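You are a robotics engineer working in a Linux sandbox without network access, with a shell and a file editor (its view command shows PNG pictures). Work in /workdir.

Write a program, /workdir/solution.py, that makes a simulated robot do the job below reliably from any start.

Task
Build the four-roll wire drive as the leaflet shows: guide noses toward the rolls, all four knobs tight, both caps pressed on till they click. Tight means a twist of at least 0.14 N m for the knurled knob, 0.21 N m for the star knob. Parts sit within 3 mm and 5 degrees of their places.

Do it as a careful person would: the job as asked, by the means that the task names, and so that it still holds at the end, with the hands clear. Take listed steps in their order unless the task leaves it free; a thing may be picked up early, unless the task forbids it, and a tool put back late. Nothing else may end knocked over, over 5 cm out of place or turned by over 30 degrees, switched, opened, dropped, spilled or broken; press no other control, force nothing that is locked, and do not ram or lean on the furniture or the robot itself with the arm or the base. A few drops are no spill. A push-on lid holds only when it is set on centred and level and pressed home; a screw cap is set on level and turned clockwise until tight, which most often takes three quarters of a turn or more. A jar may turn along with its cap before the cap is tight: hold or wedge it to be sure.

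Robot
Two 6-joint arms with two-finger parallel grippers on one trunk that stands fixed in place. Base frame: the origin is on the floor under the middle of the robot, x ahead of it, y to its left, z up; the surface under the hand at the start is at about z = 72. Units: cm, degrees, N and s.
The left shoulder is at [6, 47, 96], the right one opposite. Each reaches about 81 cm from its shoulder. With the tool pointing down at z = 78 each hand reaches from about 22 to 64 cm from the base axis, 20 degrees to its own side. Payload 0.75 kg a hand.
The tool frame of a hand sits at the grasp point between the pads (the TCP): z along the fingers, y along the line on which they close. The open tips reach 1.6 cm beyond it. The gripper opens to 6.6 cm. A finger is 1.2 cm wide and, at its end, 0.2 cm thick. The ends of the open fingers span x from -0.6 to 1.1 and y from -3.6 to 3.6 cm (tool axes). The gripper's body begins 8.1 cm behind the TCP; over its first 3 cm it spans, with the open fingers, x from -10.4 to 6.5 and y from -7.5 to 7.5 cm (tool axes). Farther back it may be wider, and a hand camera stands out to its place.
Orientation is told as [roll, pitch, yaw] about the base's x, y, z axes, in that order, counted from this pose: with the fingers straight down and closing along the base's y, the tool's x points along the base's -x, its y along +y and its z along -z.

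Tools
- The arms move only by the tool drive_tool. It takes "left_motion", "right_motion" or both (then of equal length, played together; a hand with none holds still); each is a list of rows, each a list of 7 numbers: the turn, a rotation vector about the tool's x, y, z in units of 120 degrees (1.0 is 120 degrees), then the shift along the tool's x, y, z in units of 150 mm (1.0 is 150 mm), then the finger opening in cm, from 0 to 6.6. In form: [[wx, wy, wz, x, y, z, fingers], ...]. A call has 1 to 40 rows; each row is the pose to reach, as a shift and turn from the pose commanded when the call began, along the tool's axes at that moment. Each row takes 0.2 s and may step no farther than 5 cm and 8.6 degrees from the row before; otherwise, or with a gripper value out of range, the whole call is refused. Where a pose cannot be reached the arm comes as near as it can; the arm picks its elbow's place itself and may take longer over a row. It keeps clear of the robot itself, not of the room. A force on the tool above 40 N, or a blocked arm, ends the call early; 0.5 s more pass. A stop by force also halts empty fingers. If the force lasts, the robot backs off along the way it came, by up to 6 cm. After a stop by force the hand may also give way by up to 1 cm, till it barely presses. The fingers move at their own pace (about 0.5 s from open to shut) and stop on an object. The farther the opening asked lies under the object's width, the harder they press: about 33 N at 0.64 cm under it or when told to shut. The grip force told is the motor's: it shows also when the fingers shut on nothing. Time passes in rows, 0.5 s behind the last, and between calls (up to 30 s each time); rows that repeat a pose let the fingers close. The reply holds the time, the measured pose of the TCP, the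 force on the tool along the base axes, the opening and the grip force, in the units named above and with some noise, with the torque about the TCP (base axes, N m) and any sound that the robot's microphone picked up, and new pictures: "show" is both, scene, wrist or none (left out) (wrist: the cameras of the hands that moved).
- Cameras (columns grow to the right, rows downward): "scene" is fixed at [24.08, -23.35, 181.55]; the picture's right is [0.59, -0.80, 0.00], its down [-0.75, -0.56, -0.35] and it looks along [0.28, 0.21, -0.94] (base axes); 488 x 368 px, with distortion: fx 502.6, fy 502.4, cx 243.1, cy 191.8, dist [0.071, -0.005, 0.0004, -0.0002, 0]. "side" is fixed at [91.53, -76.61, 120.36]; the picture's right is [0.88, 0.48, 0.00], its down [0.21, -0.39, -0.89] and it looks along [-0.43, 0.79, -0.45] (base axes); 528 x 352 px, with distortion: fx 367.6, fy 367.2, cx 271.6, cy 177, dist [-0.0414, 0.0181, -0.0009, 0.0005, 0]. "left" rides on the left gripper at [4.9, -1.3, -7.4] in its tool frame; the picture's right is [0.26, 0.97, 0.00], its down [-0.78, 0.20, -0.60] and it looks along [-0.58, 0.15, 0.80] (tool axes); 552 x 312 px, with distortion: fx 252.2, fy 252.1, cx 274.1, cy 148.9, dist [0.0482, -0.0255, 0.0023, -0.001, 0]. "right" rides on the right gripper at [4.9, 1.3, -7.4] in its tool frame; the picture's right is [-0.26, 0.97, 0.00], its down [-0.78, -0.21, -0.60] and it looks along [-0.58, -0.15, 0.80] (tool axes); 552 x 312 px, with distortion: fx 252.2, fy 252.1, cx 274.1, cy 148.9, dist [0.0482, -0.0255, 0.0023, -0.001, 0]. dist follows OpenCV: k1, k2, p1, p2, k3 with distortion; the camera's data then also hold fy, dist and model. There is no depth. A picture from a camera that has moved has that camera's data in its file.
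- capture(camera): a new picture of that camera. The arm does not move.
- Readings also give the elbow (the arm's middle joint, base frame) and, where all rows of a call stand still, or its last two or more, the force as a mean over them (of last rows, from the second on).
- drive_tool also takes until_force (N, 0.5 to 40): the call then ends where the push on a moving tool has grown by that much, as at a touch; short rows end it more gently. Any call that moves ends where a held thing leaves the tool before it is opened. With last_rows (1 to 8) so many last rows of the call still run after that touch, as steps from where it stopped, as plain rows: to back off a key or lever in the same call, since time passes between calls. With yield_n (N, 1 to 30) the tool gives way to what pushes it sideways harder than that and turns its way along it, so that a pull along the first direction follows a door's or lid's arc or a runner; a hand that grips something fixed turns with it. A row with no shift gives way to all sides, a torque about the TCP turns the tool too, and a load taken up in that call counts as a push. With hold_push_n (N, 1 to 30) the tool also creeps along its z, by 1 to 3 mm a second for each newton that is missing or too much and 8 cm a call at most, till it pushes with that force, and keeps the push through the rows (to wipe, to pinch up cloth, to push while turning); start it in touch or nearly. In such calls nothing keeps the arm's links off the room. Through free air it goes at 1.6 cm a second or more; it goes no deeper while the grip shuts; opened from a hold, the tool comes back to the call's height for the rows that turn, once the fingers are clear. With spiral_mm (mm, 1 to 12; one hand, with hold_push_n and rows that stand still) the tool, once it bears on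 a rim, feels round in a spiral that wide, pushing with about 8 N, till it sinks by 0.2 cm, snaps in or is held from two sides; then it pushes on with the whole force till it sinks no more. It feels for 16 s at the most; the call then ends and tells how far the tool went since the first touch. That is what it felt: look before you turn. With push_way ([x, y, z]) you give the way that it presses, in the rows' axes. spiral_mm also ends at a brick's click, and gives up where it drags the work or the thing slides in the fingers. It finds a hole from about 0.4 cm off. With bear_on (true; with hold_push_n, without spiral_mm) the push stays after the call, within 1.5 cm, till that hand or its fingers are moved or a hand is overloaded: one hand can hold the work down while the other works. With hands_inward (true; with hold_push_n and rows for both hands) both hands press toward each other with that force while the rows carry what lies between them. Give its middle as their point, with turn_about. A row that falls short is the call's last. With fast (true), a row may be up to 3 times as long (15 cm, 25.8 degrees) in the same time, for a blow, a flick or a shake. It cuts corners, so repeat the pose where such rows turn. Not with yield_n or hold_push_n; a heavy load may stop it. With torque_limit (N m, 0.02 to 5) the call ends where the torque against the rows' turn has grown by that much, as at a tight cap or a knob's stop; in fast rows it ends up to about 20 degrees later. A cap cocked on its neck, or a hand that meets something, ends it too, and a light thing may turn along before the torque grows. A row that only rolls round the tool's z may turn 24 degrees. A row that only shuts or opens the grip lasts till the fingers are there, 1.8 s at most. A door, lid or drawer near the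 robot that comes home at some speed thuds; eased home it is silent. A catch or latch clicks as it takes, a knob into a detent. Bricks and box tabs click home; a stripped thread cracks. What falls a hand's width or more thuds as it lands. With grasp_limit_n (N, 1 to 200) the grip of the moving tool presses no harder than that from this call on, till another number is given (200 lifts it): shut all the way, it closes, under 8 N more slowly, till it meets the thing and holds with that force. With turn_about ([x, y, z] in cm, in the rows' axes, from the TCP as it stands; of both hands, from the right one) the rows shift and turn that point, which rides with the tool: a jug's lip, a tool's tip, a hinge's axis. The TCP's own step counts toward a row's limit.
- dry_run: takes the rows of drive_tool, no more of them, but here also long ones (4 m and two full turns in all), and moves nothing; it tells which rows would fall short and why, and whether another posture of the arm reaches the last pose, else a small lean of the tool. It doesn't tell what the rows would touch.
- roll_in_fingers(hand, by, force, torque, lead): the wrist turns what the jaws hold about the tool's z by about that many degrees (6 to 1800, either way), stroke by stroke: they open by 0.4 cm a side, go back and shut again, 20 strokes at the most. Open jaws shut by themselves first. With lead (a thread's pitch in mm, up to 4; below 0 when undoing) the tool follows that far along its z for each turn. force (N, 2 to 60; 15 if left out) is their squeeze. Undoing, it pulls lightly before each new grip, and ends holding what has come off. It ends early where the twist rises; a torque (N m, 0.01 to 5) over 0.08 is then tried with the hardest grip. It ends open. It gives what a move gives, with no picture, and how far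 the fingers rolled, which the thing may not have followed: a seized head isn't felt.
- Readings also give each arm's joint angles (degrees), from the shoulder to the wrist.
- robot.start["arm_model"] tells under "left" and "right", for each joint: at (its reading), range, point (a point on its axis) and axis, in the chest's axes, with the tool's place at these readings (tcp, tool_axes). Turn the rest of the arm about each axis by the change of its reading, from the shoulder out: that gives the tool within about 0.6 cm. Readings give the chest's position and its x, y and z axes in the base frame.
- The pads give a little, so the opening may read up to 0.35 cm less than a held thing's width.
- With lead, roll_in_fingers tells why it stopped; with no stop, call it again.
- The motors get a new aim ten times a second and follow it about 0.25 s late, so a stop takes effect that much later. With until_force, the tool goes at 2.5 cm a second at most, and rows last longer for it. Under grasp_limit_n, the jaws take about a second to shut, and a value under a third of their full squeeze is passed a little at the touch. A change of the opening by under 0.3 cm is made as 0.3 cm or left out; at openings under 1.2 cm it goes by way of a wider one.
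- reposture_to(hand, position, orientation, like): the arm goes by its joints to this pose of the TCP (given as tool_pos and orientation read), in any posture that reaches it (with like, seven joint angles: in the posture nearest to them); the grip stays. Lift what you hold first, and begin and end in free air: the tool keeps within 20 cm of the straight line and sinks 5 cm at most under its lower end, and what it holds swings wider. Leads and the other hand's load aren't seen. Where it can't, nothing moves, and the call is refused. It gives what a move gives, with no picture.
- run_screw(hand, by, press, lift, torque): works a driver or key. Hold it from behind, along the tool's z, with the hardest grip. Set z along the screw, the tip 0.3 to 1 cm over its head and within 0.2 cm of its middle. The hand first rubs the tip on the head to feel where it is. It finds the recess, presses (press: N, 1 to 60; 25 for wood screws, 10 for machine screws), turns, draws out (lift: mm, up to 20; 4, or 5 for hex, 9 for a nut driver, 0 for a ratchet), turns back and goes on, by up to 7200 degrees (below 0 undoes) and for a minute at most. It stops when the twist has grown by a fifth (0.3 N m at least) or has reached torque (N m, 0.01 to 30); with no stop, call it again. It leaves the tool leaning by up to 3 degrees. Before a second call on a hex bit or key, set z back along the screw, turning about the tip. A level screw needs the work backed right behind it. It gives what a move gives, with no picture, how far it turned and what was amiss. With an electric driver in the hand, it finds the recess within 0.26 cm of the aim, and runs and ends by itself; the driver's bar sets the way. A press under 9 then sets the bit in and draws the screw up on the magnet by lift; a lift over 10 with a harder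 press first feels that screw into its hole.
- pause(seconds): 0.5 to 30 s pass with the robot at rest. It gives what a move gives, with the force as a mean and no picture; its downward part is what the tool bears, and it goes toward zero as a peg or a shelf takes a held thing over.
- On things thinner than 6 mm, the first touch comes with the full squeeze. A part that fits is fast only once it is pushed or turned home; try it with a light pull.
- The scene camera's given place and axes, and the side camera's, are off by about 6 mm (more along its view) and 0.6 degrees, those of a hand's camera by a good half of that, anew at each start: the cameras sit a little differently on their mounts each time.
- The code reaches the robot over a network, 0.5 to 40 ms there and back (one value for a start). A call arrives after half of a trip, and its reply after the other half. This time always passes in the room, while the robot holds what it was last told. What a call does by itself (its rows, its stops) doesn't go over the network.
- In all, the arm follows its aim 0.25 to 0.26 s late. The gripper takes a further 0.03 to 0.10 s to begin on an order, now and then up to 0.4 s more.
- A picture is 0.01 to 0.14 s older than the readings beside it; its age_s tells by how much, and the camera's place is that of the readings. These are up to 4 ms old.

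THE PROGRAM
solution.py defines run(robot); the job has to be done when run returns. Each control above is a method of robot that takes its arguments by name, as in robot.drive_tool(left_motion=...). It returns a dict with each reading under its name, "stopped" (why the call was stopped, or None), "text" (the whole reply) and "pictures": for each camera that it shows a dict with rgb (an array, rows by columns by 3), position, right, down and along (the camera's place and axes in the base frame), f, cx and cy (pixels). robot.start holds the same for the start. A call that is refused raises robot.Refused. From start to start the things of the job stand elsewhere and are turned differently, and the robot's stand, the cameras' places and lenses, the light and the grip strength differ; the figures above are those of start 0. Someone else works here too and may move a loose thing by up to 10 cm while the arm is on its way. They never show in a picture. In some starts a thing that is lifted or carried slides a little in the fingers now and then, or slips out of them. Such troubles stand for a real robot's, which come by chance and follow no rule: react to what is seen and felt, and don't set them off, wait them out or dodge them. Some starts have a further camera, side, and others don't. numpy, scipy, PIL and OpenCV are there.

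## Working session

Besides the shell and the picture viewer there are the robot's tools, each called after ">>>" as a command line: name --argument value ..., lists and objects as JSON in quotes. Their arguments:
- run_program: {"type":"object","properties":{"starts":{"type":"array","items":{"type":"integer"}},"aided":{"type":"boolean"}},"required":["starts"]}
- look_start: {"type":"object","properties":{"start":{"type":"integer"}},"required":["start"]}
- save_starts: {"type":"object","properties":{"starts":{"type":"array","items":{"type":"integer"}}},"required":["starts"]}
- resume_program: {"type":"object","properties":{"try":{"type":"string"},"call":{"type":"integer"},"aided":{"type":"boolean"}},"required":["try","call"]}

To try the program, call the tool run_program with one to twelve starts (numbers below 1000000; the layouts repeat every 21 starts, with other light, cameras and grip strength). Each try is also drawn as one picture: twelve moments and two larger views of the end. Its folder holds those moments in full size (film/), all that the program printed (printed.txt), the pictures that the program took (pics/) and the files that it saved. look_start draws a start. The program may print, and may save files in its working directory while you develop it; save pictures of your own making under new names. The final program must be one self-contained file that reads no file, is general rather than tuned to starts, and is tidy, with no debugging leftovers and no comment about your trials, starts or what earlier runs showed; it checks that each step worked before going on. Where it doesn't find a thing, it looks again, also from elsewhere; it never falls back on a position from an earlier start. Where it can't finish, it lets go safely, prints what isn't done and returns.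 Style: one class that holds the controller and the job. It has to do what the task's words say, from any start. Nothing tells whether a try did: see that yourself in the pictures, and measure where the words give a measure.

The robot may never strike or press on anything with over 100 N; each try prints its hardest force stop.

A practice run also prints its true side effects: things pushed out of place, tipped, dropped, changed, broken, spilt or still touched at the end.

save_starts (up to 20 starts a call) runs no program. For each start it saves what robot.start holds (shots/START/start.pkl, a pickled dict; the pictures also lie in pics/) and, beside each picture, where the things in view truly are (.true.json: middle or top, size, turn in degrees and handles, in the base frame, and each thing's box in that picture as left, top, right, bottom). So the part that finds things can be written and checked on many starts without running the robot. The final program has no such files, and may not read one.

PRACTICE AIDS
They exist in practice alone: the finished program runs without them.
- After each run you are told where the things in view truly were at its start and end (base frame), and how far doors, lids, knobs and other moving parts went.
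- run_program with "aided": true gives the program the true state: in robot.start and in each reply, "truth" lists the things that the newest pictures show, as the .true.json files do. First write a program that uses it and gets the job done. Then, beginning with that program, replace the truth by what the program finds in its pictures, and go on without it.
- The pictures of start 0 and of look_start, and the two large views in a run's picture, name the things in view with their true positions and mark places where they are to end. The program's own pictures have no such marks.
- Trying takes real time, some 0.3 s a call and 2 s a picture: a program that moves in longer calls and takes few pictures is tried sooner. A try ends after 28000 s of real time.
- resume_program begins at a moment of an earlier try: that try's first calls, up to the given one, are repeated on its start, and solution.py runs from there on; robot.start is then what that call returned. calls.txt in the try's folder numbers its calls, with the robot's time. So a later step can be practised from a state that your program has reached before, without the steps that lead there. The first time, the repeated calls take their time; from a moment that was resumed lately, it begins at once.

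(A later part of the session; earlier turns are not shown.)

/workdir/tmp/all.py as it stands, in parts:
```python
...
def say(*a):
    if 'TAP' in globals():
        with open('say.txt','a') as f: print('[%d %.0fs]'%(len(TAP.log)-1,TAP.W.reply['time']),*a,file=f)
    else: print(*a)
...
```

```bash
cd /workdir && cat t62.py; echo ------; cat dev.py; echo -----; cat mk.py ed1.py seg.sh chk.py full.py; ls runs; nproc; free -g
```

```text
from dev import *
def ridge(view,name,T,end):
    eye=apply(inv(T),view.T[:3,3]);across=np.cross((0,1,0),eye-(0,0,1.6));across/=np.linalg.norm(across)
    axis=np.array([(0,end*y,1.6) for y in np.linspace(1.5,2.25,6)])
    X=axis+np.array([-.58,0,.58])[:,None,None]*across
    Xw=apply(T,X);u=project(view,Xw)
    body=grown(silhouette(view,[GUIDE_BLOCK],T),1)
    ok=in_frame(view,Xw).all(0)&~hidden(Xw.reshape(-1,3),view.T[:3,3],view.blockers).reshape(3,-1).any(0)&~sample(np.uint8(body),u,cv2.INTER_NEAREST).any(0)
    c=np.log(sample(cv2.GaussianBlur(view.rgb,(0,0),.8),u).clip(0)+8)
    a,b=c[1]-c[0],c[1]-c[2]
    r=np.sqrt(np.maximum((a*b).sum(1),0))
    return (np.median(r[ok]) if ok.any() else np.nan),ok.sum()
rows=[]
for s in (0,1,2,3,4,6,7,8,9,10,11,12):
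    run=f'021_start{s}';L=loadlog(run);W=restore(run);out=[]
    for i,e in enumerate(L[:-1]):
        if not e[3] or not any(k in (e[2].get('pictures') or {}) for k in('left','right')): continue
        n=e[3]['note'].split()
        if len(n)<2 or n[1] not in('inlet','outlet') or n[0] not in('pick','release','over'): continue
        name=n[1];W.set_calibration(e[3]['cal']);v=getview(W,L,i)
        j=i
        while 'truth' not in L[j][2] or not [t for t in L[j][2]['truth'] if KIND[t['name']]==name]: j-=1
        t=[t for t in L[j][2]['truth'] if KIND[t['name']]==name][0]
        k=i+1
        while L[k][0]=='capture' or L[k][1].get('show') and n[0]!='pick': k+=1
        Ts=[T for kk,T in L[k][3]['parts'] if kk==name]
        if not Ts or t['tilt']>8 or np.linalg.norm(v.T[:3,3]-Ts[0][:3,3])>32: continue
        T=Ts[0];W.parts=[SimpleNamespace(kind=kk,T=TT) for kk,TT in L[k][3]['parts'] if kk!=name];v.blockers=v.blockers[:4]+W.solids()
        if n[0]!='pick': v=W.anchor.__func__(SimpleNamespace(among=lambda v:v,plate=W.plate),v) if 0 else v
        end=NOSE[name]*(1 if abs(wrap(yaw_of(T)-(t['yaw']+90)*DEG))<1.5 else -1)
        a,b=ridge(v,name,T,end),ridge(v,name,T,-end);out.append(f"{i}{name[0]}{n[0][0]} {a[0]:.2f}/{a[1]} {b[0]:.2f}/{b[1]}".replace('nan','-').replace('0.','.'))
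    print(s,' | '.join(out[:16]))
------
import glob
open('/workdir/tmp/all.py','w').write(''.join(open(f).read() for f in sorted(glob.glob('/workdir/src/[a-x]_*.py'))))
exec(compile(open('/workdir/tmp/all.py').read(),'/workdir/tmp/all.py','exec'))
from view import *
def restore(run,call=None):
    st=pickle.load(open(f'/workdir/runs/{run}/states.pkl','rb'));W=WireDrive.__new__(WireDrive);vars(W).update(pickle.loads(st[max(st) if call is None else call]));W.trace=[];return W
def getview(W,L,i,name=None):
    o=L[i][2];name=name or [k for k in o['pictures'] if k in('left','right')][0];a=getattr(W,name)
    j=i
    while name+'_width' not in L[j][2]: j-=1
    if 'rgb' not in o['pictures'][name]: o=dict(o,pictures={name:dict(o['pictures'][name],rgb=cv2.imread(f'/workdir/runs/{L[0][1]["run"]}/my/{i:03d}_{name}.png')[...,::-1])})
    a.width=L[j][2][name+'_width'];a.part=None;return W.look(a,o['pictures'][name])
def draw(v,items,s=3,crop=None):
    im=cv2.resize(v.rgb.astype(np.uint8),None,fx=s,fy=s,interpolation=cv2.INTER_CUBIC)
    for model,T,col in items:
        E=visible_edges(v,model,T)
        if not len(E): continue
        u,t,n=edge_pixels(v,E,T)
        for a,b in zip(u,t):
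            a=(a+.5)*s-.5;cv2.line(im,tuple(((a-b*2)*16).astype(int).tolist()),tuple(((a+b*2)*16).astype(int).tolist()),col,1,cv2.LINE_AA,4)
    if crop is not None:
        c=(project(v,crop[0])*s).astype(int);r=crop[1];im=np.pad(im,((r,r),(r,r),(0,0)));c=np.clip(c,0,v.size*s).astype(int);im=im[c[1]:c[1]+2*r,c[0]:c[0]+2*r]
    return np.ascontiguousarray(im[::-1,::-1])
def grid(ims,cols,out='/workdir/tmp/a.png',labels=None):
    ims=[im.copy() for im in ims]
    for i,im in enumerate(ims):
        if labels: cv2.putText(im,str(labels[i]),(5,20),0,.6,(255,255,0),2)
    while len(ims)%cols: ims.append(ims[0]*0)
    cv2.imwrite(out,np.vstack([np.hstack(ims[i:i+cols]) for i in range(0,len(ims),cols)])[...,::-1])
def at_call(run,L,i):
    """state as it was right after the picture call i, before evaluation as far as logged"""
    st=pickle.load(open(f'/workdir/runs/{run}/states.pkl','rb'));W=WireDrive.__new__(WireDrive);vars(W).update(pickle.loads(st[max(k for k in st if k<i)]));W.reply={}
    for a in W.arms:
        j=i
        while a.name+'_width' not in L[j][2]: j-=1
        a.q=inverse(a,read_pose(L[j][2],a.name));a.width=L[j][2][a.name+'_width']
        if a.part: a.part.T=W.tool(a)@a.held
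    return W
def pic(L,i):
    o=L[i][2];name=[k for k in o['pictures'] if k in('left','right')][0];p=o['pictures'][name]
    return name,p if 'rgb' in p else dict(p,rgb=cv2.imread(f'/workdir/runs/{L[0][1]["run"]}/my/{i:03d}_{name}.png')[...,::-1])
def views_at(W,L,calls): return [W.look(getattr(W,n),p) for n,p in (pic(L,i) for i in calls)]
-----
import sys,glob,pickle,base64,zlib
# mk.py experiment.py [run call]
s=''.join(open(f).read() for f in sorted(glob.glob('src/[a-x]_*.py')))+'\n'+open(sys.argv[1]).read()
if len(sys.argv)>2:
    st=pickle.load(open(f'runs/{sys.argv[2]}/states.pkl','rb'));s+='\nSTATE=%r\n'%base64.b64encode(zlib.compress(st[int(sys.argv[3])])).decode()+'CALL0=%s\n'%sys.argv[-1]
open('solution.py','w').write(s);compile(s,'solution.py','exec')
import re
def sub(f,a,b):
    s=open(f).read();assert s.count(a)==1,(f,a,s.count(a));open(f,'w').write(s.replace(a,b))
def between(f,a,b,new):
    s=open(f).read();i=s.index(a);j=s.index(b,i);open(f,'w').write(s[:i]+new+s[j:])
# seg.sh run from-pattern to-pattern [exclude] [width]
awk -v a="$2" -v b="$3" '$0~a{f=1} f{print} f&&$0~b{exit}' runs/$1/say.txt | grep -v -E "${4:-zzzz}" | sed -E "s/\('([a-z]{3})[a-z ]*', /(\1 /g; s/ +/ /g" | cut -c1-${5:-150}
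import sys,glob,os
from dev import *
# chk.py run-prefix : end state against the goal, from the logged truth
for d in sorted(glob.glob(f'runs/{sys.argv[1]}_*'),key=lambda s:int(s.split('start')[1])):
    run=os.path.basename(d);L=loadlog(run);tr=[e[2]['truth'] for e in L if e[2].get('truth')][-1];y0=5.5 if restore(run).plate[1,3]>0 else -4.5;bad=[]
    for t in tr:
        k=KIND[t['name']];T=truepose(t);e=min((np.array(s)+(54,y0,77.46)-T[:3,3] for n,s in STEPS if n==k),key=np.linalg.norm);a=wrap(yaw_of(T),KINDS[k].period)/DEG if KINDS[k].period>2 else 0
        if (np.abs(e).max()>.2 or abs(a)>3 or t['tilt']>2) and T[2,3]>75: bad.append(f"{k} {e} yaw {a:.0f} tilt {t['tilt']}")
        elif T[2,3]<75: bad.append(k[:3]+('' if t['tilt']<3 else ' tilt %d'%t['tilt']))
    print(run,len(tr),'; '.join(bad))
003_start12
004_start0
005_start0
005_start12
006_start12
007_start1
008_start1
009_start1
010_start1
011_start1
012_start1
013_start1
014_start1
015_start19
015_start2
015_start3
016_start2
017_start2
018_start4
019_start14
019_start18
019_start19
019_start27
019_start3
019_start30
019_start33
020_start5
021_start0
021_start1
021_start10
021_start11
021_start12
021_start2
021_start3
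021_start4
021_start6
021_start7
021_start8
021_start9
2
               total        used        free      shared  buff/cache   available
Mem:               3           0           3           0           0           3
Swap:              0           0           0
```

```bash
cd /workdir && cat t63.py t64.py vw.py; ls runs/* -d | tail -30; du -sh runs; df -h . | tail -1
```

```text
from dev import *
# truth of the held part along insert stages
def trace(run,name,maxn=14,skip=0):
    L=loadlog(run);W=restore(run);y0=5.5 if W.plate[1,3]>0 else -4.5;P=flat(54,y0,77.5);line=None;prev=''
    for i,e in enumerate(L):
        if not e[3]: continue
        n=e[3]['note']
        if n=='insert '+name and e[0]=='drive_tool':
            k=[j for j in (0,1) if e[3]['held'][j]]
            if not k: continue
            a=W.arms[k[0]];W.set_calibration(e[3]['cal']);T=inv(W.plate)@tool_at(a,inverse(a,read_pose(e[2],a.name)))@e[3]['held'][k[0]][1]
            ts=[t for t in e[2].get('truth',[]) if KIND[t['name']]==name]
            if not ts: continue
            t=min(ts,key=lambda t:np.linalg.norm(truepose(t)[:3,3]-(P@T)[:3,3]));yl=3.6*np.sign(T[1,3])
            if line is None: line=f"{run[4:]} {i} {'LR'[k[0]]}{'+' if yl>0 else '-'}:";m=0
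            m+=1
            if T[2,3]<2.3 and m<maxn: line+=f" {'S' if 'spiral_mm' in e[1] else ''}[{T[2,3]:.1f} {t['centre'][0]-59.5:.1f},{t['centre'][1]-y0-yl:.1f} {t['yaw']+90:.0f}/{t['tilt']}]".replace('0.','.').replace('-.0','0').replace('.0','0')
        elif line and n!='insert '+name: print(line,'->',n[:4]);line=None
if __name__=='__main__':
  for s in (0,2,3,4,6,7,8,9,10,11,12): trace(f'021_start{s}','arm',11)
from dev import *
def trace(run,name='arm'):
    L=loadlog(run);W=restore(run);line=None
    for i,e in enumerate(L):
        if not e[3]: continue
        n=e[3]['note']
        if n=='insert '+name and e[0]=='drive_tool':
            k=[j for j in (0,1) if e[3]['held'][j]]
            if not k: continue
            a=W.arms[k[0]];W.set_calibration(e[3]['cal']);tool=inv(W.plate)@tool_at(a,inverse(a,read_pose(e[2],a.name)));T=tool@e[3]['held'][k[0]][1];yl=3.6*np.sign(T[1,3])
            if line is None: line=f"{run[9:]} {i} {'LR'[k[0]]}{'+' if yl>0 else '-'} hd{heading_of(tool)/DEG:.0f} t{np.arccos(-tool[2,2])/DEG:.0f}:";m=0;rows=[]
            st=apply(T,(STUD_X-AXLE_X,0,0))-(STUD_X,yl,0);pi=apply(T,(PIN_X-AXLE_X,0,0))-(PIN_X,yl,0)
            rows.append((len(e[1][a.name+'_motion']),st,pi,e[2][a.name+'_force'][2],'spiral_mm' in e[1]))
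        elif line and n!='insert '+name:
            j=max(q for q,r in enumerate(rows[:5]) if r[0]>=6 and not r[4])
            for r in rows[j:j+4]:
                if r[4]: break
                p=r[1] if r[1][2]>1.85 else r[2];line+=' %s%d(%d,%d)f%.0f'%('s' if r[1][2]>1.85 else 'p',p[2]*100,p[0]*100,p[1]*100,r[3])
            print(line,'OK' if n[:4]=='rele' and not any(r[4] for r in rows) else '');line=None
for s in (0,2,3,4,6,7,8,10,11,12): trace(f'021_start{s}')
import sys
from dev import *
# vw.py run calls... : wrist pictures with the models as the program believed them
def state_at(run,i):
    st=pickle.load(open(f'runs/{run}/states.pkl','rb'));ks=[k for k in st if k>=i] or [max(st)];return restore(run,min(ks))
if __name__=='__main__':
    run=sys.argv[1];L=loadlog(run);ims=[];lab=[];plain='-p' in sys.argv;A=[a for a in sys.argv[2:] if a[0]!='-']
    calls=[i for a in A for i in (range(int(a.split(':')[0]),min(len(L),int(a.split(':')[1])+1)) if ':' in a else [int(a)])]
    calls=[i for i in calls if any(k in (L[i][2].get('pictures') or {}) for k in('left','right'))]
    for i in calls:
        W=state_at(run,i);W.set_calibration(L[i][3]['cal']);v=getview(W,L,i);j=min(i+1,len(L)-1)
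        items=[] if plain else [(part_model(k),T,(0,255,255)) for k,T in L[j][3]['parts']]+[(plate_model,W.plate,(0,255,0))]
        if L[j][3].get('held') and not plain: k,H=L[j][3]['held'][v.arm.side<0] or (None,None);items+=[(part_model(k),v.tool@H,(255,0,255))] if k else []
        z=3 if '-z' in sys.argv else 2
        ims.append(draw(v,items,z,(apply(v.tool,(0,0,1.5)),240)) if '-f' not in sys.argv else draw(v,items,1.15));lab.append(f"{i} {L[i][3]['note']}")
    grid(ims,4 if '-f' not in sys.argv else 3,labels=lab)
runs/011_start1
runs/012_start1
runs/013_start1
runs/014_start1
runs/015_start19
runs/015_start2
runs/015_start3
runs/016_start2
runs/017_start2
runs/018_start4
runs/019_start14
runs/019_start18
runs/019_start19
runs/019_start27
runs/019_start3
runs/019_start30
runs/019_start33
runs/020_start5
runs/021_start0
runs/021_start1
runs/021_start10
runs/021_start11
runs/021_start12
runs/021_start2
runs/021_start3
runs/021_start4
runs/021_start6
runs/021_start7
runs/021_start8
runs/021_start9
2.2G	runs
/dev/vda        252G  3.8G   78G   5% /
```

```bash
cd /workdir && python t64.py; python t62.py
```

```text
0 461 R+ hd72 t37: s244(0,0)f0 p162(-9,-5)f-0 p131(-9,1)f0 p81(-3,-2)f2 OK
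0 495 R- hd19 t18: s262(-1,-4)f2 p179(-6,0)f0 p146(-1,1)f0 p81(-8,-4)f1 OK
2 505 R+ hd73 t35: s223(-6,-1)f1 s199(0,2)f1 p140(-8,0)f1 p89(-7,0)f0 OK
2 526 R- hd81 t18: s227(-14,-6)f-1 s212(-6,15)f0 s193(8,23)f3 p147(-1,38)f5 
3 411 L+ hd-29 t18: s237(-1,-4)f1 s195(1,-3)f1 p132(3,-2)f1 p95(-3,-6)f1 OK
3 433 R- hd71 t42: s232(1,-3)f0 s209(-1,-1)f0 p160(-2,2)f0 p132(6,5)f3 OK
4 446 R+ hd72 t36: s231(-15,0)f1 s214(-17,9)f3 s198(-13,31)f4 p180(-4,49)f5 
4 480 R+ hd71 t36: s228(-3,-4)f1 s193(-5,-7)f1 p138(-8,-9)f1 p103(-4,-1)f1 OK
4 501 R- hd11 t18: s245(4,-1)f1 p168(-8,-9)f-0 p148(-8,-7)f1 p100(-4,-8)f0 OK
6 490 L+ hd-74 t44: s225(-14,10)f0 s193(-13,10)f1 p130(-7,8)f1 p83(-6,6)f1 OK
6 515 R- hd30 t18: s265(1,4)f0 s212(-2,8)f1 s200(3,15)f4 p157(0,32)f2 
6 547 R- hd30 t18: s244(4,-14)f0 s197(-7,-11)f1 p147(-14,-7)f1 p87(-13,-10)f0 OK
7 495 L+ hd-31 t31: s245(-15,0)f0 s191(-6,5)f1 p139(-2,-1)f1 p96(-2,3)f1 
7 521 R- hd30 t18: s239(-2,3)f-0 s214(-2,5)f1 p151(-4,1)f1 p128(4,7)f2 
7 556 R- hd30 t18: s218(-3,5)f0 s205(6,18)f2 p167(6,24)f2 p104(-15,16)f0 
7 602 R- hd30 t18: s217(-4,0)f0 p183(-10,-4)f0 p130(-12,-4)f1 p93(-7,-3)f1 OK
8 548 R+ hd73 t36: s244(-3,-1)f2 s203(-3,0)f1 p145(-2,-4)f1 p96(1,-5)f2 OK
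8 570 R- hd29 t19: s236(0,-3)f0 s200(1,0)f2 p151(-2,13)f1 p123(-4,7)f2 
8 604 R- hd31 t19: s241(-2,4)f-0 s203(-8,3)f2 p143(-6,7)f0 p128(-2,4)f3 
8 635 R- hd81 t25: s229(-3,-5)f-0 s203(-2,3)f2 p141(2,0)f1 p120(6,-1)f4 OK
10 565 R+ hd74 t37: s273(9,15)f1 s218(0,10)f0 s199(2,19)f3 s192(18,28)f4 
10 594 R- hd91 t24: s250(-2,-2)f0 s204(2,0)f2 p159(-4,4)f1 p121(-2,8)f1 OK
11 462 R+ hd71 t35: s239(-2,2)f1 s197(-7,1)f1 p141(-9,0)f1 p99(-9,0)f1 OK
11 484 R- hd29 t18: s251(-3,5)f-0 s205(0,8)f1 p149(-5,8)f1 p129(1,9)f2 
11 527 R- hd29 t18: s234(0,-12)f2 s190(-2,-5)f-0 p132(-2,-3)f0 p87(0,-4)f1 OK
12 435 R+ hd70 t36: s230(2,-5)f1 s207(4,0)f1 s199(8,19)f4 
12 457 R- hd30 t18: s250(6,0)f1 s197(-1,0)f1 p150(1,5)f1 p133(1,10)f6 
12 492 R- hd31 t18: s215(-9,-5)f1 s187(-6,0)f1 p159(0,5)f2 p132(1,8)f4 
12 528 R- hd81 t24: s237(-3,-2)f-0 s206(0,2)f2 p136(-12,-4)f0 p84(-9,-1)f2 OK
0 21ip .78/3 .37/4 | 22ip -/0 -/0 | 27io .00/6 .00/6 | 28io -/0 -/0 | 36ir .23/6 .00/6 | 37ir -/0 -/0 | 75op .61/4 .00/4 | 76op .83/3 .02/2 | 90op .46/3 .00/4 | 91op 1.08/2 .00/3 | 96oo .97/6 .00/5 | 97oo -/0 .74/1 | 107or .91/6 .31/5 | 108or 1.17/2 .10/3
1 23ip .80/3 .19/4 | 38ip 1.00/4 .03/4 | 39ip -/0 -/0 | 47io .51/6 .00/6 | 48io -/0 -/0 | 59ir .77/5 .00/6 | 60ir -/0 -/0 | 101op 1.14/6 .00/6 | 102op 1.32/6 .02/6 | 117op .89/3 .00/4 | 118op .47/5 .00/6
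2 31ip .59/4 .00/4 | 32ip -/0 -/0 | 37io .00/6 .00/6 | 38io -/0 -/0 | 48ir .25/6 .00/6 | 49ir -/0 -/0 | 83op .54/4 .03/4 | 84op .41/3 .01/2 | 99op 1.39/3 .00/4 | 100op 1.65/1 .00/3 | 106oo .00/6 .06/5 | 107oo -/0 .65/2 | 117or .84/6 .00/5 | 118or 1.49/3 .03/4
3 26ip .61/6 .00/6 | 27ip .41/6 .00/6 | 32io -/0 -/0 | 33io .62/6 -/0 | 42ir -/0 -/0 | 43ir .61/6 .00/6 | 62op 1.05/6 .00/6 | 63op 1.39/6 .01/6 | 76op 1.30/4 .00/4 | 77op 1.56/4 .00/4 | 78op .68/1 .16/3 | 90op 1.44/4 .04/4 | 91op -/0 -/0 | 96oo 1.43/6 .96/6 | 97oo -/0 -/0 | 107or 2.08/6 .62/6
4 26ip .59/6 .05/6 | 27ip .26/6 .00/6 | 32io -/0 -/0 | 33io .62/6 -/0 | 40ir -/0 -/0 | 41ir .15/6 .00/6 | 79op .65/4 .00/4 | 80op .62/3 .00/2 | 93op 1.46/4 .06/4 | 94op 1.67/1 .00/3 | 99oo .54/6 .00/5 | 100oo -/0 1.65/1 | 108or 1.06/6 .00/5 | 109or 1.42/2 .00/3
6 26ip .67/6 .00/6 | 27ip .31/6 .00/6 | 33io -/0 -/0 | 34io 1.16/6 -/0 | 64ip .92/3 .22/4 | 65ip -/0 -/0 | 70io .00/6 .28/6 | 71io -/0 -/0 | 80ir .23/6 .00/6 | 81ir -/0 -/0 | 116op 1.05/6 .05/6 | 117op 1.39/6 .00/6 | 132op 1.27/3 .00/4 | 133op .68/2 .00/3 | 140oo 1.27/6 .03/5 | 141oo -/0 .34/2
7 25ip .82/4 .23/4 | 26ip -/0 -/0 | 31io .91/6 .00/6 | 32io -/0 -/0 | 42ir .36/6 .58/6 | 43ir -/0 -/0 | 80op 1.43/6 .00/6 | 81op 1.69/6 .00/3 | 94op 1.21/4 .00/4 | 95op 1.47/2 .00/3 | 101oo .66/6 .00/5 | 102oo -/0 .70/2 | 111or .84/6 .00/5 | 112or 1.43/3 .01/3
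8 23ip .74/4 .08/4 | 24ip .76/3 .15/4 | 25ip .67/2 .35/3 | 38ip .82/3 .05/4 | 41ip 1.09/4 .00/2 | 42ip -/0 -/0 | 49io .00/6 .06/6 | 50io -/0 -/0 | 60ir .19/6 .00/6 | 61ir -/0 -/0 | 100op 1.19/6 .01/6 | 101op 1.55/6 .04/6 | 116op .91/3 .00/4 | 117op 1.37/1 .00/3 | 124oo .00/6 .00/6 | 125oo -/0 .51/2
9 26ip .74/4 .26/4 | 27ip -/0 -/0 | 32io .00/6 .30/6 | 33io -/0 -/0 | 41ir .19/6 .32/6 | 42ir -/0 -/0 | 101op .59/4 .00/4 | 102op .67/3 .01/2 | 118op 1.34/4 .00/4 | 119op 1.54/2 .00/3 | 126oo .87/6 .00/5 | 127oo 1.24/1 .43/2 | 136or 1.45/6 .00/5 | 137or 1.34/3 .00/3
10 27ip .81/3 .13/4 | 28ip -/0 -/0 | 34io .31/6 .32/6 | 35io -/0 -/0 | 44ir .16/6 .48/6 | 45ir -/0 -/0 | 79op 1.33/6 .00/6 | 80op 1.57/6 .00/6 | 94op 1.66/4 .00/4 | 95op 1.32/2 .00/3 | 100oo 1.65/6 .21/5 | 101oo -/0 .40/2 | 111or 1.59/6 .03/5 | 112or 1.41/3 .05/4
11 26ip .71/4 .17/4 | 27ip .76/3 .22/4 | 28ip .67/2 .13/3 | 40ip .70/3 .22/4 | 43ip -/0 -/0 | 50io .00/6 .00/6 | 51io -/0 -/0 | 61ir .00/6 .00/6 | 62ir -/0 -/0 | 96op .78/4 .02/4 | 97op .71/3 .00/2 | 111op 1.35/3 .00/4 | 112op 1.53/2 .00/3 | 118oo .99/5 .00/3 | 119oo -/0 .63/2 | 127or .88/4 .00/3
12 39ip .63/3 .00/3 | 40ip -/0 -/0 | 46io .32/6 .58/6 | 47io -/0 -/0 | 59ir .21/6 .96/6 | 60ir -/0 -/0 | 96op -/0 .00/1 | 97op -/0 -/0 | 113op 1.03/1 .01/1 | 114op -/0 -/0 | 119oo .00/5 .15/6 | 120oo -/0 -/0 | 131or .94/5 .00/6 | 132or .99/1 -/0
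```

```bash
cd /workdir && ./seg.sh 021_start0 "DONE cap|DONE drive" "zzzz" "hover|plate|  h |survey" 170 | grep -E "stroke|nip|opened|risen|thread|DONE" | head -80
```

```text
[271 632s] DONE drive 631.5
[295 690s] DONE drive 689.5
[312 736s] thread -20 20 rise 0.04
[315 740s] strokes right 42.0 44.89167996748675 55.0
[321 764s] stroke True turns 0.31 twist 0.09 [-2.6, -4.7, 0.0] 2.39 [(knu [52.0, -0.9, 81.0], -145.0, 0)]
[323 778s] stroke True turns 0.61 twist 0.09 [-3.6, -5.4, 1.2] 2.44 [(knu [52.0, -0.9, 81.0], 103.0, 0)]
[325 793s] stroke True turns 0.92 twist 0.13 [-4.0, -6.2, -0.4] 2.44 [(knu [52.0, -0.9, 81.0], -7.0, 0)]
[327 808s] stroke True turns 1.22 twist 0.10 [-4.9, -5.7, 0.2] 2.39 [(knu [52.0, -0.9, 80.9], -118.0, 0)]
[329 823s] stroke True turns 1.53 twist 0.09 [-3.0, -4.9, -0.2] 2.41 [(knu [52.0, -0.9, 80.9], 130.0, 0)]
[331 837s] stroke True turns 1.84 twist 0.09 [-5.3, -6.6, 0.8] 2.44 [(knu [52.0, -0.9, 80.9], 18.0, 0)]
[333 851s] stroke True turns 2.15 twist 0.07 [-3.7, -5.8, 0.3] 2.39 [(knu [52.0, -0.9, 80.8], -91.0, 0)]
[335 868s] stroke True turns 2.45 twist 0.14 [-2.0, -3.5, -0.3] 2.39 [(knu [52.0, -0.9, 80.8], 157.0, 0)]
[337 882s] stroke True turns 2.76 twist 0.15 [-2.3, -3.9, -0.1] 2.44 [(knu [52.0, -0.9, 80.8], 46.0, 0)]
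[339 896s] stroke True turns 3.06 twist 0.09 [-4.3, -5.5, 0.5] 2.42 [(knu [52.0, -0.9, 80.8], -64.0, 0)]
[341 910s] stroke True turns 3.37 twist 0.09 [-5.0, -5.4, 1.1] 2.39 [(knu [52.0, -0.9, 80.7], -175.0, 0)]
[343 924s] stroke True turns 3.67 twist 0.14 [-3.2, -5.5, 0.3] 2.42 [(knu [52.0, -0.9, 80.7], 74.0, 0)]
[345 940s] stroke True turns 3.98 twist 0.10 [-4.1, -4.4, 0.3] 2.44 [(knu [52.0, -0.9, 80.7], -36.0, 0)]
[347 954s] stroke True turns 4.29 twist 0.10 [-3.8, -6.4, 1.3] 2.39 [(knu [52.0, -0.9, 80.6], -147.0, 0)]
[349 967s] stroke True turns 4.59 twist 0.11 [-2.6, -4.8, 1.1] 2.41 [(knu [52.0, -0.9, 80.6], 100.0, 0)]
[351 983s] stroke True turns 4.90 twist 0.12 [-2.4, -4.6, -0.5] 2.44 [(knu [52.0, -0.9, 80.6], -11.0, 0)]
[353 997s] stroke True turns 5.21 twist 0.04 [-1.7, -4.1, 0.8] 2.41 [(knu [52.0, -0.9, 80.5], -121.0, 0)]
[355 1013s] stroke True turns 5.51 twist 0.11 [-3.2, -5.2, 1.5] 2.39 [(knu [52.0, -0.9, 80.5], 127.0, 0)]
[357 1028s] stroke True turns 5.82 twist 0.26 [-3.9, -4.9, 0.3] 2.44 [(knu [52.0, -0.9, 80.5], 16.0, 0)]
[359 1035s] nip 14.2 14.2 gained -0.17 idle 0.10 [(knu [52.0, -0.9, 80.5], 16.0, 0)]
[360 1036s] nip 12.7 13.0 gained 0.11 idle 0.10 [(knu [52.0, -0.9, 80.5], 15.0, 0)]
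[361 1037s] nip 11.2 11.4 gained 0.14 idle 0.10 [(knu [52.0, -0.9, 80.5], 13.0, 0)]
[362 1038s] nip 9.7 9.9 gained 0.12 idle 0.10 [(knu [52.0, -0.9, 80.5], 12.0, 0)]
[363 1038s] nip 8.2 8.3 gained 0.19 idle 0.10 [(knu [52.0, -0.9, 80.5], 10.0, 0)]
[364 1039s] nip 6.7 7.1 gained 0.16 idle 0.10 [(knu [52.0, -0.9, 80.5], 9.0, 0)]
[365 1040s] nip 5.2 5.4 gained 0.15 idle 0.10 [(knu [52.0, -0.9, 80.5], 8.0, 0)]
[366 1041s] nip 3.7 4.2 gained 0.19 idle 0.10 [(knu [52.0, -0.9, 80.5], 7.0, 0)]
[367 1042s] nip 2.2 2.3 gained 0.12 idle 0.10 [(knu [52.0, -0.9, 80.5], 5.0, 0)]
[368 1043s] nip 0.7 1.0 gained 0.10 idle 0.10 [(knu [52.0, -0.9, 80.5], 4.0, 0)]
[369 1044s] nip -0.8 -0.3 gained 0.18 idle 0.10 [(knu [52.0, -0.9, 80.5], 3.0, 0)]
[370 1045s] nip -2.3 -1.6 gained 0.29 idle 0.10 [(knu [52.0, -0.9, 80.5], 2.0, 0)]
[371 1046s] opened [(knu [52.0, -0.9, 80.5], 2.0, 0)]
[373 1048s] risen [(knu [52.0, -0.9, 80.5], 2.0, 0)]
[373 1048s] DONE knurl 1048.4
[391 1098s] thread -20 20 rise 0.03
[394 1102s] strokes right 6.0 40.012678264886375 55.0
[400 1125s] stroke True turns 0.31 twist 0.04 [-7.3, -6.7, 1.7] 2.44 [(knu [52.0, -8.1, 81.0], -160.0, 0)]
[402 1135s] stroke True turns 0.61 twist 0.05 [-5.8, -5.9, -0.3] 2.38 [(knu [52.0, -8.1, 81.0], 90.0, 0)]
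[404 1145s] stroke True turns 0.92 twist 0.03 [-6.2, -6.5, 1.2] 2.41 [(knu [52.0, -8.1, 81.0], -24.0, 0)]
[406 1155s] stroke True turns 1.22 twist 0.05 [-5.1, -4.3, -0.5] 2.44 [(knu [52.0, -8.1, 80.9], -137.0, 0)]
[408 1165s] stroke True turns 1.53 twist 0.04 [-5.3, -5.0, -0.2] 2.42 [(knu [52.0, -8.1, 80.9], 113.0, 0)]
[410 1176s] stroke True turns 1.83 twist 0.05 [-4.5, -4.5, 0.2] 2.39 [(knu [52.0, -8.1, 80.9], 1.0, 0)]
[412 1186s] stroke True turns 2.14 twist 0.08 [-7.1, -7.0, 0.8] 2.44 [(knu [52.0, -8.1, 80.8], -111.0, 0)]
[414 1196s] stroke True turns 2.45 twist 0.03 [-5.8, -6.8, 0.1] 2.44 [(knu [52.0, -8.1, 80.8], 139.0, 0)]
[416 1206s] stroke True turns 2.75 twist 0.05 [-6.5, -7.3, -0.2] 2.39 [(knu [52.0, -8.1, 80.8], 28.0, 0)]
[418 1216s] stroke True turns 3.06 twist 0.05 [-3.9, -3.6, 0.7] 2.42 [(knu [52.0, -8.1, 80.7], -83.0, 0)]
[420 1227s] stroke True turns 3.37 twist 0.06 [-5.3, -5.3, 0.2] 2.44 [(knu [52.0, -8.1, 80.7], 166.0, 0)]
[422 1237s] stroke True turns 3.67 twist 0.05 [-6.7, -4.9, 0.1] 2.39 [(knu [52.0, -8.1, 80.7], 57.0, 0)]
[424 1247s] stroke True turns 3.98 twist 0.05 [-7.0, -5.1, 0.9] 2.41 [(knu [52.0, -8.1, 80.7], -54.0, 0)]
[426 1257s] stroke True turns 4.28 twist 0.06 [-5.1, -3.4, 0.5] 2.44 [(knu [52.0, -8.1, 80.6], -165.0, 0)]
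[428 1268s] stroke True turns 4.59 twist 0.04 [-6.1, -6.1, -1.3] 2.39 [(knu [52.0, -8.1, 80.6], 85.0, 0)]
[430 1278s] stroke True turns 4.90 twist 0.05 [0.7, -0.6, 2.4] 2.39 [(knu [52.0, -8.1, 80.6], -28.0, 0)]
[432 1288s] stroke True turns 5.20 twist 0.05 [-7.6, -7.1, 1.7] 2.44 [(knu [52.0, -8.1, 80.5], -138.0, 0)]
[434 1298s] stroke True turns 5.51 twist 0.08 [-5.8, -5.2, 0.7] 2.44 [(knu [52.0, -8.1, 80.5], 112.0, 0)]
[436 1309s] stroke True turns 5.81 twist 0.20 [-5.5, -5.2, -0.7] 2.39 [(knu [52.0, -8.1, 80.5], 1.0, 0)]
[438 1314s] nip 14.0 13.9 gained -0.10 idle 0.05 [(knu [52.0, -8.1, 80.5], 1.0, 0)]
[439 1315s] nip 12.5 12.8 gained 0.16 idle 0.05 [(knu [52.0, -8.1, 80.5], 1.0, 0)]
[440 1316s] nip 11.0 11.2 gained 0.13 idle 0.05 [(knu [52.0, -8.1, 80.5], 1.0, 0)]
[441 1317s] nip 9.5 10.1 gained 0.16 idle 0.05 [(knu [52.0, -8.1, 80.5], 1.0, 0)]
[442 1318s] nip 8.0 8.4 gained 0.14 idle 0.05 [(knu [52.0, -8.1, 80.5], 1.0, 0)]
[443 1318s] nip 6.5 6.8 gained 0.20 idle 0.05 [(knu [52.0, -8.1, 80.5], 0.0, 0)]
[444 1319s] nip 5.0 5.6 gained 0.22 idle 0.05 [(knu [52.0, -8.1, 80.5], -1.0, 0)]
[445 1320s] nip 3.5 3.9 gained 0.21 idle 0.05 [(knu [52.0, -8.1, 80.5], -2.0, 0)]
[446 1321s] nip 2.0 2.4 gained 0.21 idle 0.05 [(knu [52.0, -8.1, 80.5], -4.0, 0)]
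[447 1322s] nip 0.5 0.8 gained 0.18 idle 0.05 [(knu [52.0, -8.1, 80.5], -5.0, 0)]
[448 1323s] nip -1.0 -0.2 gained 0.26 idle 0.05 [(knu [52.0, -8.1, 80.5], -6.0, 0)]
[449 1324s] nip -2.5 -1.9 gained 0.26 idle 0.05 [(knu [52.0, -8.1, 80.5], -7.0, 0)]
[450 1325s] opened [(knu [52.0, -8.1, 80.5], -7.0, 0)]
[452 1328s] risen [(knu [52.0, -8.1, 80.5], -7.0, 0)]
[452 1328s] DONE knurl 1327.7
[472 1364s] DONE arm 1364.1
[508 1442s] DONE arm 1442.0
[527 1490s] thread -16 20 rise 0.03
[530 1494s] strokes right 48.0 38.90949122499531 14.0
[537 1513s] stroke True turns 0.08 twist 0.07 [-3.4, -4.1, 1.8] 3.12 []
[539 1519s] stroke True turns 0.16 twist 0.07 [-5.6, -5.3, 1.5] 3.12 []
```

```bash
cd /workdir && ls runs/021_start0; cat runs/021_start0/printed.txt | tail -20; for s in 0 1 2 3 4 6 7 8 9 10 11 12; do echo "== $s"; grep -E "nip|opened|risen|strokes|stroke False" runs/021_start$s/say.txt | awk '/strokes/{printf "\n%s %s t%d h%d:", $3,$4,$5,$7} /stroke False/{printf " F"} /nip/{printf " %s", $7} /opened/{printf " |"}' | sed 's/0\././g'; echo; done
```

```text
calls.txt
film
film.png
log.pkl
my
pics
printed.txt
say.txt
solution.py
states.pkl
The wire drive is built.
== mark 897 end t 2600.9
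== 0

strokes right t42 h55: -.17 .11 .14 .12 .19 .16 .15 .19 .12 .10 .18 .29 |
strokes right t6 h55: -.10 .16 .13 .16 .14 .20 .22 .21 .21 .18 .26 .26 |
strokes right t48 h14: F -.23 .18 .16 .15 .08 .19 .17 .19 .25 .20 .23 .15 .37 |
strokes right t42 h38: F -.29 .25 .18 .20 .06 .12 -.03 .15 .22 .11 .28 .11 .14 .21 .21 .27 .34 |
== 1

== 2

strokes right t36 h55: F -.24 .17 .24 .35 |
strokes right t6 h55: F -.14 .15 .18 .21 .27 |
strokes right t48 h16: F -.24 .25 .20 .24 .21 .18 .18 .34 |
strokes right t42 h42: F -.00 .32 .18 .14 .38 |
== 3

strokes left t6 h55: F -.20 .10 .18 .22 .24 .28 |
strokes left t36 h55: F -.05 .36 |
strokes left t42 h38: F -.15 .17 .29 .16 .21 .24 .20 .16 .15 .15 .05 .20 .09 .22 .17 .22 .52 |
strokes left t48 h14: -.06 .07 .14 .29 .19 .42 |
== 4

strokes right t42 h55: F -.04 .16 .09 .11 .04 .13 .20 .24 .31 |
strokes right t6 h55: F -.14 .21 .31 |
strokes right t48 h14: -.11 .23 .18 .05 .29 .05 .20 .19 .15 .20 .33 .18 .16 .05 .01 .02 .18 .10 .11 F -.20 .15 .26 .27 .28 .21 .24 .13 .30 .26 .40 |
strokes right t42 h38: F -.13 .32 .14 .23 .35 |
== 6

strokes right t42 h54: -.26 .18 .14 .10 .11 .19 .14 .15 .14 .19 .21 .26 |
strokes right t12 h55: -.04 .11 .26 .20 .22 .22 .23 .23 .27 |
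== 7

strokes right t36 h55: F -.17 .20 .27 |
strokes right t6 h55: F -.23 .22 .19 .19 .14 .14 .12 .13 .07 .03 .24 .19 .31 |
strokes right t48 h16: -.12 .20 .16 .15 .14 .14 .14 .13 .08 .09 -.03 .01 .02 .16 .09 .09 .17 .20 .17 F -.13 .19 .20 .20 .32 .26 .28 .19 .15 .10 .11 .11 .10 .19 .19 .21 .27 .17 .17 F -.06 .28 .24 .21 .19 .27 .28 .21 .20 .13 .11 .02 .09 -.03 .14 .16 .17 .18 .18 F -.14 .40 |
strokes right t42 h38: -.11 .09 .13 .15 .12 .16 .14 .08 .10 .15 .01 .04 .07 .06 .05 -.01 .05 .11 .27 .33 |
== 8

strokes right t42 h55: F -.26 .27 |
strokes right t6 h55: F -.30 .24 .21 .28 |
strokes right t48 h14: F -.20 .20 .22 .23 .27 .21 .13 .37 |
strokes right t42 h38: F -.33 .23 .29 .17 .12 .41 |
== 9

strokes right t29 h54: F .06 .32 |
strokes right t6 h55: F -.35 .31 |
== 10

strokes right t36 h54: F -.13 .19 .17 .17 .20 .08 .08 .16 .28 |
strokes right t6 h55: F -.18 .14 .21 .30 |
strokes right t48 h16: -.11 .32 .29 .31 .47 |
strokes right t42 h38: F -.35 .37 |
== 11

strokes right t42 h54: F -.36 .13 .38 |
strokes right t12 h55: F -.03 .27 |
strokes right t48 h6: F -.16 .08 .09 .03 .05 .01 .04 .10 .12 -.00 .20 .18 .05 -.06 .18 .05 .09 .24 -.09 .18 .21 .20 .19 .14 .15 .15 .13 F -.12 .22 .21 .27 .29 .18 .20 .30 .06 F -.24 .37 |
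strokes right t42 h34: F .03 .21 .22 .40 |
== 12

strokes right t36 h54: F -.21 .22 .35 |
strokes right t6 h55: -.02 .19 .23 .26 .25 .25 .26 |
strokes right t48 h14: F -.21 .21 .31 .48 |
strokes right t42 h38: .07 .25 .19 .20 .21 .16 .21 .08 .12 .29 .33 .33 .30 .31 .26 .27 .29 .28 .31 |
```

```bash
cd /workdir && cat > t67.py <<'E'
import re,glob,sys
for s in (0,2,3,4,6,7,8,9,10,11,12):
    out=[];cur=None
    for l in open(f'runs/021_start{s}/say.txt'):
        m=re.search(r"\('(kn|st)[a-z ]*', \[([-\d., ]+)\], ([-\d.]+), (\d+)\)",l)
        if 'strokes' in l: cur=[];out.append(cur)
        elif cur is not None and m and ('stroke ' in l):
            cur[:]=[c for c in cur if 1][-2:] if all(c[0]=='S' for c in cur) else cur
            cur.append('S%s/%s/%s'%(l.split('turns')[1].split()[0],l.split('twist')[1].split()[0],m.group(3)[:-2]))
        elif cur is not None and m and 'nip' in l: cur.append('%s/%s'%(l.split('gained')[1].split()[0],m.group(3)[:-2]))
        elif cur is not None and m and 'risen' in l: cur.append('R'+m.group(3)[:-2]+m.group(1)+' z'+m.group(2).split()[-1])
    for c in out:
        if c: print(s,' '.join(c).replace('0.','.')[:330])
E
python t67.py
```

```text
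0 S5.21/.04/-121 S5.51/.11/127 S5.82/.26/16 -.17/16 .11/15 .14/13 .12/12 .19/10 .16/9 .15/8 .19/7 .12/5 .10/4 .18/3 .29/2 R2kn z8.5
0 S5.20/.05/-138 S5.51/.08/112 S5.81/.20/1 -.10/1 .16/1 .13/1 .16/1 .14/1 .20/0 .22/-1 .21/-2 .21/-4 .18/-5 .26/-6 .26/-7 R-7kn z8.5
0 S5.51/.07/37 S5.72/.09/-42 S5.90/-.34/-99 -.29/-98 .25/-99 .18/-99 .20/-99 .06/-99 .12/-99 -.03/-99 .15/-99 .22/-99 .11/-100 .28/-101 .11/-102 .14/-103 .21/-104 .21/-105 .27/-106 .34/-107 R-107st z79.5
2 S5.20/.09/135 S5.51/.11/26 S5.81/-.10/-81 -.24/-81 .17/-81 .24/-81 .35/-81 R-81kn z8.5
2 S5.49/.07/58 S5.79/.09/-52 S5.92/-.28/-85 -.14/-85 .15/-85 .18/-85 .21/-85 .27/-86 R-86kn z8.5
2 S5.82/.08/-112 S5.91/.23/-143 S5.96/-.34/-155 -.24/-154 .25/-155 .20/-156 .24/-158 .21/-159 .18/-159 .18/-159 .34/-159 R-159st z79.5
3 S5.49/.02/-103 S5.80/.16/145 S5.83/-.30/136 -.20/136 .10/136 .18/136 .22/135 .24/134 .28/133 R133kn z8.5
3 S5.50/.09/-20 S5.80/.06/-130 S5.89/-.23/-156 -.05/-157 .36/-157 R-157kn z8.5
3 S5.69/.09/165 S5.91/.15/90 S5.96/-.25/69 -.15/69 .17/69 .29/68 .16/68 .21/68 .24/68 .20/68 .16/67 .15/67 .15/67 .05/67 .20/67 .09/67 .22/67 .17/66 .22/66 .52/65 R64st z79.5
4 S5.48/.10/37 S5.78/.08/-74 S5.93/-.18/-117 -.04/-117 .16/-118 .09/-118 .11/-118 .04/-117 .13/-118 .20/-118 .24/-118 .31/-118 R-117kn z8.5
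4 S5.48/.10/0 S5.78/.05/-111 S5.89/-.26/-140 -.14/-140 .21/-140 .31/-140 R-140kn z8.5
4 S5.51/.12/70 S5.72/.10/-7 S5.93/-.39/-78 -.13/-78 .32/-78 .14/-79 .23/-79 .35/-80 R-80st z79.5
6 S5.13/.11/100 S5.43/.10/-13 S5.73/.30/-117 -.26/-117 .18/-117 .14/-117 .10/-117 .11/-117 .19/-118 .14/-119 .15/-121 .14/-122 .19/-123 .21/-123 .26/-123 R-123kn z8.5
6 S5.20/.04/-133 S5.51/.03/118 S5.81/.23/4 -.04/4 .11/4 .26/4 .20/3 .22/1 .22/0 .23/-1 .23/-3 .27/-4 R-4kn z8.5
7 S5.20/.17/116 S5.50/.14/4 S5.79/-.18/-102 -.17/-102 .20/-102 .27/-102 R-102kn z8.5
7 S5.21/.05/-25 S5.52/.05/-141 S5.76/-.23/144 -.23/144 .22/144 .19/144 .19/144 .14/144 .14/144 .12/144 .13/144 .07/144 .03/144 .24/144 .19/144 .31/144 R144kn z8.5
7 S5.51/.05/43 S5.72/.08/-36 S5.93/.46/-108 -.11/-108 .09/-108 .13/-108 .15/-108 .12/-108 .16/-109 .14/-109 .08/-109 .10/-109 .15/-109 .01/-109 .04/-109 .07/-109 .06/-109 .05/-109 -.01/-109 .05/-110 .11/-110 .27/-110 .33/-111 R-111st z79.5
8 S5.52/.12/44 S5.83/.24/-59 S5.86/-.28/-59 -.26/-59 .27/-59 R-59kn z8.5
8 S5.22/.07/111 S5.53/.05/0 S5.77/-.20/-93 -.30/-93 .24/-93 .21/-93 .28/-93 R-93kn z8.5
8 S5.83/.05/-100 S5.91/.25/-128 S5.94/-.24/-136 -.20/-136 .20/-138 .22/-139 .23/-140 .27/-142 .21/-143 .13/-144 .37/-145 R-145st z79.5
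9 S5.42/.07/43 S5.72/.08/-68 S5.81/-.27/-98 .06/-98 .32/-98 R-98kn z8.5
9 S5.52/.04/-30 S5.83/.12/-142 S5.91/-.28/-157 -.35/-157 .31/-157 R-157kn z8.5
10 S5.42/.12/129 S5.72/.10/20 S5.86/-.32/-29 -.13/-29 .19/-29 .17/-29 .17/-29 .20/-29 .08/-29 .08/-29 .16/-29 .28/-29 R-29kn z8.5
10 S5.50/.05/26 S5.81/.07/-86 S5.89/-.31/-111 -.18/-111 .14/-111 .21/-111 .30/-111 R-111kn z8.5
10 S5.70/.10/-40 S5.79/.07/-73 S5.88/.37/-106 -.11/-106 .32/-107 .29/-108 .31/-110 .47/-111 R-111st z79.5
11 S5.13/.11/118 S5.43/.13/7 S5.73/-.18/-104 -.36/-104 .13/-104 .38/-104 R-104kn z8.5
11 S5.52/.05/130 S5.82/.05/20 S5.92/-.20/-14 -.03/-14 .27/-14 R-14kn z8.5
11 S5.67/.10/33 S5.86/.10/-36 S5.99/-.39/-82 .03/-82 .21/-82 .22/-83 .40/-83 R-83st z79.5
12 S5.41/.03/65 S5.71/.10/-45 S5.92/-.10/-108 -.21/-108 .22/-109 .35/-109 R-108kn z8.5
12 S5.20/.06/-180 S5.50/.06/66 S5.81/.23/-44 -.02/-44 .19/-45 .23/-46 .26/-48 .25/-49 .25/-51 .26/-52 R-52kn z8.5
12 S5.79/.07/-90 S5.87/.12/-118 S5.94/-.41/-138 -.21/-137 .21/-139 .31/-140 .48/-141 R-141st z79.5
```

```bash
cd /workdir && cat > t68.py <<'E'
import re,collections
import numpy as np
D=collections.defaultdict(list);S=collections.defaultdict(list)
for s in (0,1,2,3,4,6,7,8,9,10,11,12):
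    name=None;sp=0
    for l in open(f'runs/021_start{s}/say.txt'):
        w=l.split()
        if len(w)>3 and w[2]=='plan': name=w[3];sp=0
        if len(w)>3 and w[2]=='spiral': sp+=1
        if len(w)>3 and w[2]=='seated': S[name].append(sp);sp=0
        if len(w)>3 and w[2]=='confirm':
            v=np.array(re.search(r'\] confirm \S+ \S+ \[([^\]]*)\]',l).group(1).split(),float)
            D[name].append('%s/%.0f%s'%(w[3].lstrip('0'),100*np.abs(v[:3]).max(),'(s%d)'%s if float(w[3])<.5 or np.abs(v[:3]).max()>.25 else ''))
for k in D: print(k,' '.join(D[k]))
for k in S: print(k,S[k])
E
python t68.py; grep -h SETBACK runs/021_*/say.txt | cut -d']' -f2 | sort | uniq -c
```

```text
inlet .85/4 .62/7 .84/7 .86/6 .74/6 .81/31(s6) .87/4 .89/1 .73/4 .79/3 .84/3 .64/4 .83/5
middle .65/1 .75/8 .7/7 .85/1 .77/4 .63/4 .7/6 .6/6 .38/12(s9) .77/5 .84/9 .6/8 .84/4
outlet .82/8 .79/3 .78/4 .86/4 .84/7 .8/5 .84/2 .77/3 .82/7 .75/6 .74/5
pinion .79/1 .84/2 .89/5 .92/3 .92/4 .96/3 .95/1 .91/4 .88/1 .88/4 .96/2
gear .62/4 .41/4(s0) .46/4(s0) .59/3 .42/2(s2) .42/2(s2) .5/6 .81/2 .72/5 .94/4 .41/2(s4) .42/1(s4) .48/5(s4) .77/3 .46/2(s6) .81/2 .42/2(s7) .42/4(s7) .41/1(s7) .41/4(s8) .38/5(s8) .35/4(s8) .41/3(s8) .41/2(s8) .46/6(s8) .66/3 .42/4(s9) .46/3(s9) .57/10 .41/1(s10) .41/1(s10) .42/1(s10) .42/2(s10) .64/1 .41/2(s11) .42/3(s11) .46/5(s11) .64/2 .46/4(s12)
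drive .65/5 .56/3 .49/4(s2) .49/3(s2) .56/3 .79/10 .7/6 .77/6 .51/2 .54/3 .59/2 .61/2 .56/4 .78/4 .68/4 .7/3 .63/5 .64/3 .62/5 .58/5 .66/6 .75/4
arm .83/8 .65/5 .78/3 .86/7 .81/3 .85/1 .86/7 .82/2 .84/2 .82/2 .82/13 .39/13(s7) .72/4 .85/4 .86/4 .36/38(s9) .49/26(s10) .84/12 .76/7 .29/18(s11) .73/3 .82/4 .88/1
press .68/2 .82/3 .65/3 .68/7 .55/3 .74/4 .81/4 .78/1 .77/2 .77/6 .86/1 .8/3 .22/9(s10) .38/50(s10) .86/27(s10) .79/2 .86/2 .85/5 .83/4
inlet [0, 0, 0, 0, 0, 0, 0, 0, 0, 0, 0, 0, 1]
middle [0, 1, 1, 0, 0, 1, 0, 1, 1, 1, 1, 1, 1]
outlet [0, 1, 1, 0, 1, 1, 0, 0, 1, 0, 1]
pinion [1, 1, 0, 0, 0, 2, 0, 0, 0, 0, 0]
gear [3, 0, 1, 2, 0, 2, 1, 1, 1, 0, 0, 0, 1, 1, 3, 0, 0, 1, 0, 1, 4, 3, 1, 1, 0, 1, 1, 0, 2, 2, 1, 1, 3, 0, 1, 1, 1, 0, 1]
drive [0, 1, 1, 1, 0, 1, 1, 1, 0, 1, 1, 1, 2, 0, 2, 0, 0, 0, 1, 0, 2, 0]
knurl [0, 0, 1, 0, 1, 0, 1, 0, 1, 1, 0, 1, 0, 0, 0, 0, 1, 0, 0, 0, 1, 0]
arm [0, 0, 0, 2, 0, 0, 0, 0, 0, 0, 1, 1, 0, 0, 0, 3, 3, 0, 0, 2, 0, 2, 0]
star [0, 0, 0, 1, 0, 0, 1, 0, 0, 0, 0, 0, 1, 1, 0, 0, 0, 1, 0]
press [1, 0, 0, 1, 2, 1, 1, 0, 0, 0, 0, 1, 4, 0, 1, 1, 1, 0, 0]
cap [1, 1, 1, 1, 1, 0, 1, 1, 1, 1, 1, 1, 1, 0, 1]
     18  SETBACK arm it did not go onto its place
      1  SETBACK arm it slipped out of the fingers
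      8  SETBACK cap it did not go onto its place
      2  SETBACK cap it slipped out of the fingers
      1  SETBACK gear it did not go onto its place
      1  SETBACK inlet it did not go onto its place
      3  SETBACK inlet the hand was stopped on its way
      3  SETBACK outlet it did not go onto its place
      5  SETBACK outlet it is not seen between the fingers
      2  SETBACK outlet it is not where it was seen
      2  SETBACK pinion it is not seen between the fingers
      1  SETBACK pinion it is not where it was seen
      1  SETBACK pinion it slipped out of the fingers
      1  SETBACK press it is not where it was seen
      2  SETBACK press it is nowhere to be seen
      1  SETBACK press it slipped out of the fingers
      1  SETBACK press the grip has the wrong width
      1  SETBACK star it did not go onto its place
```

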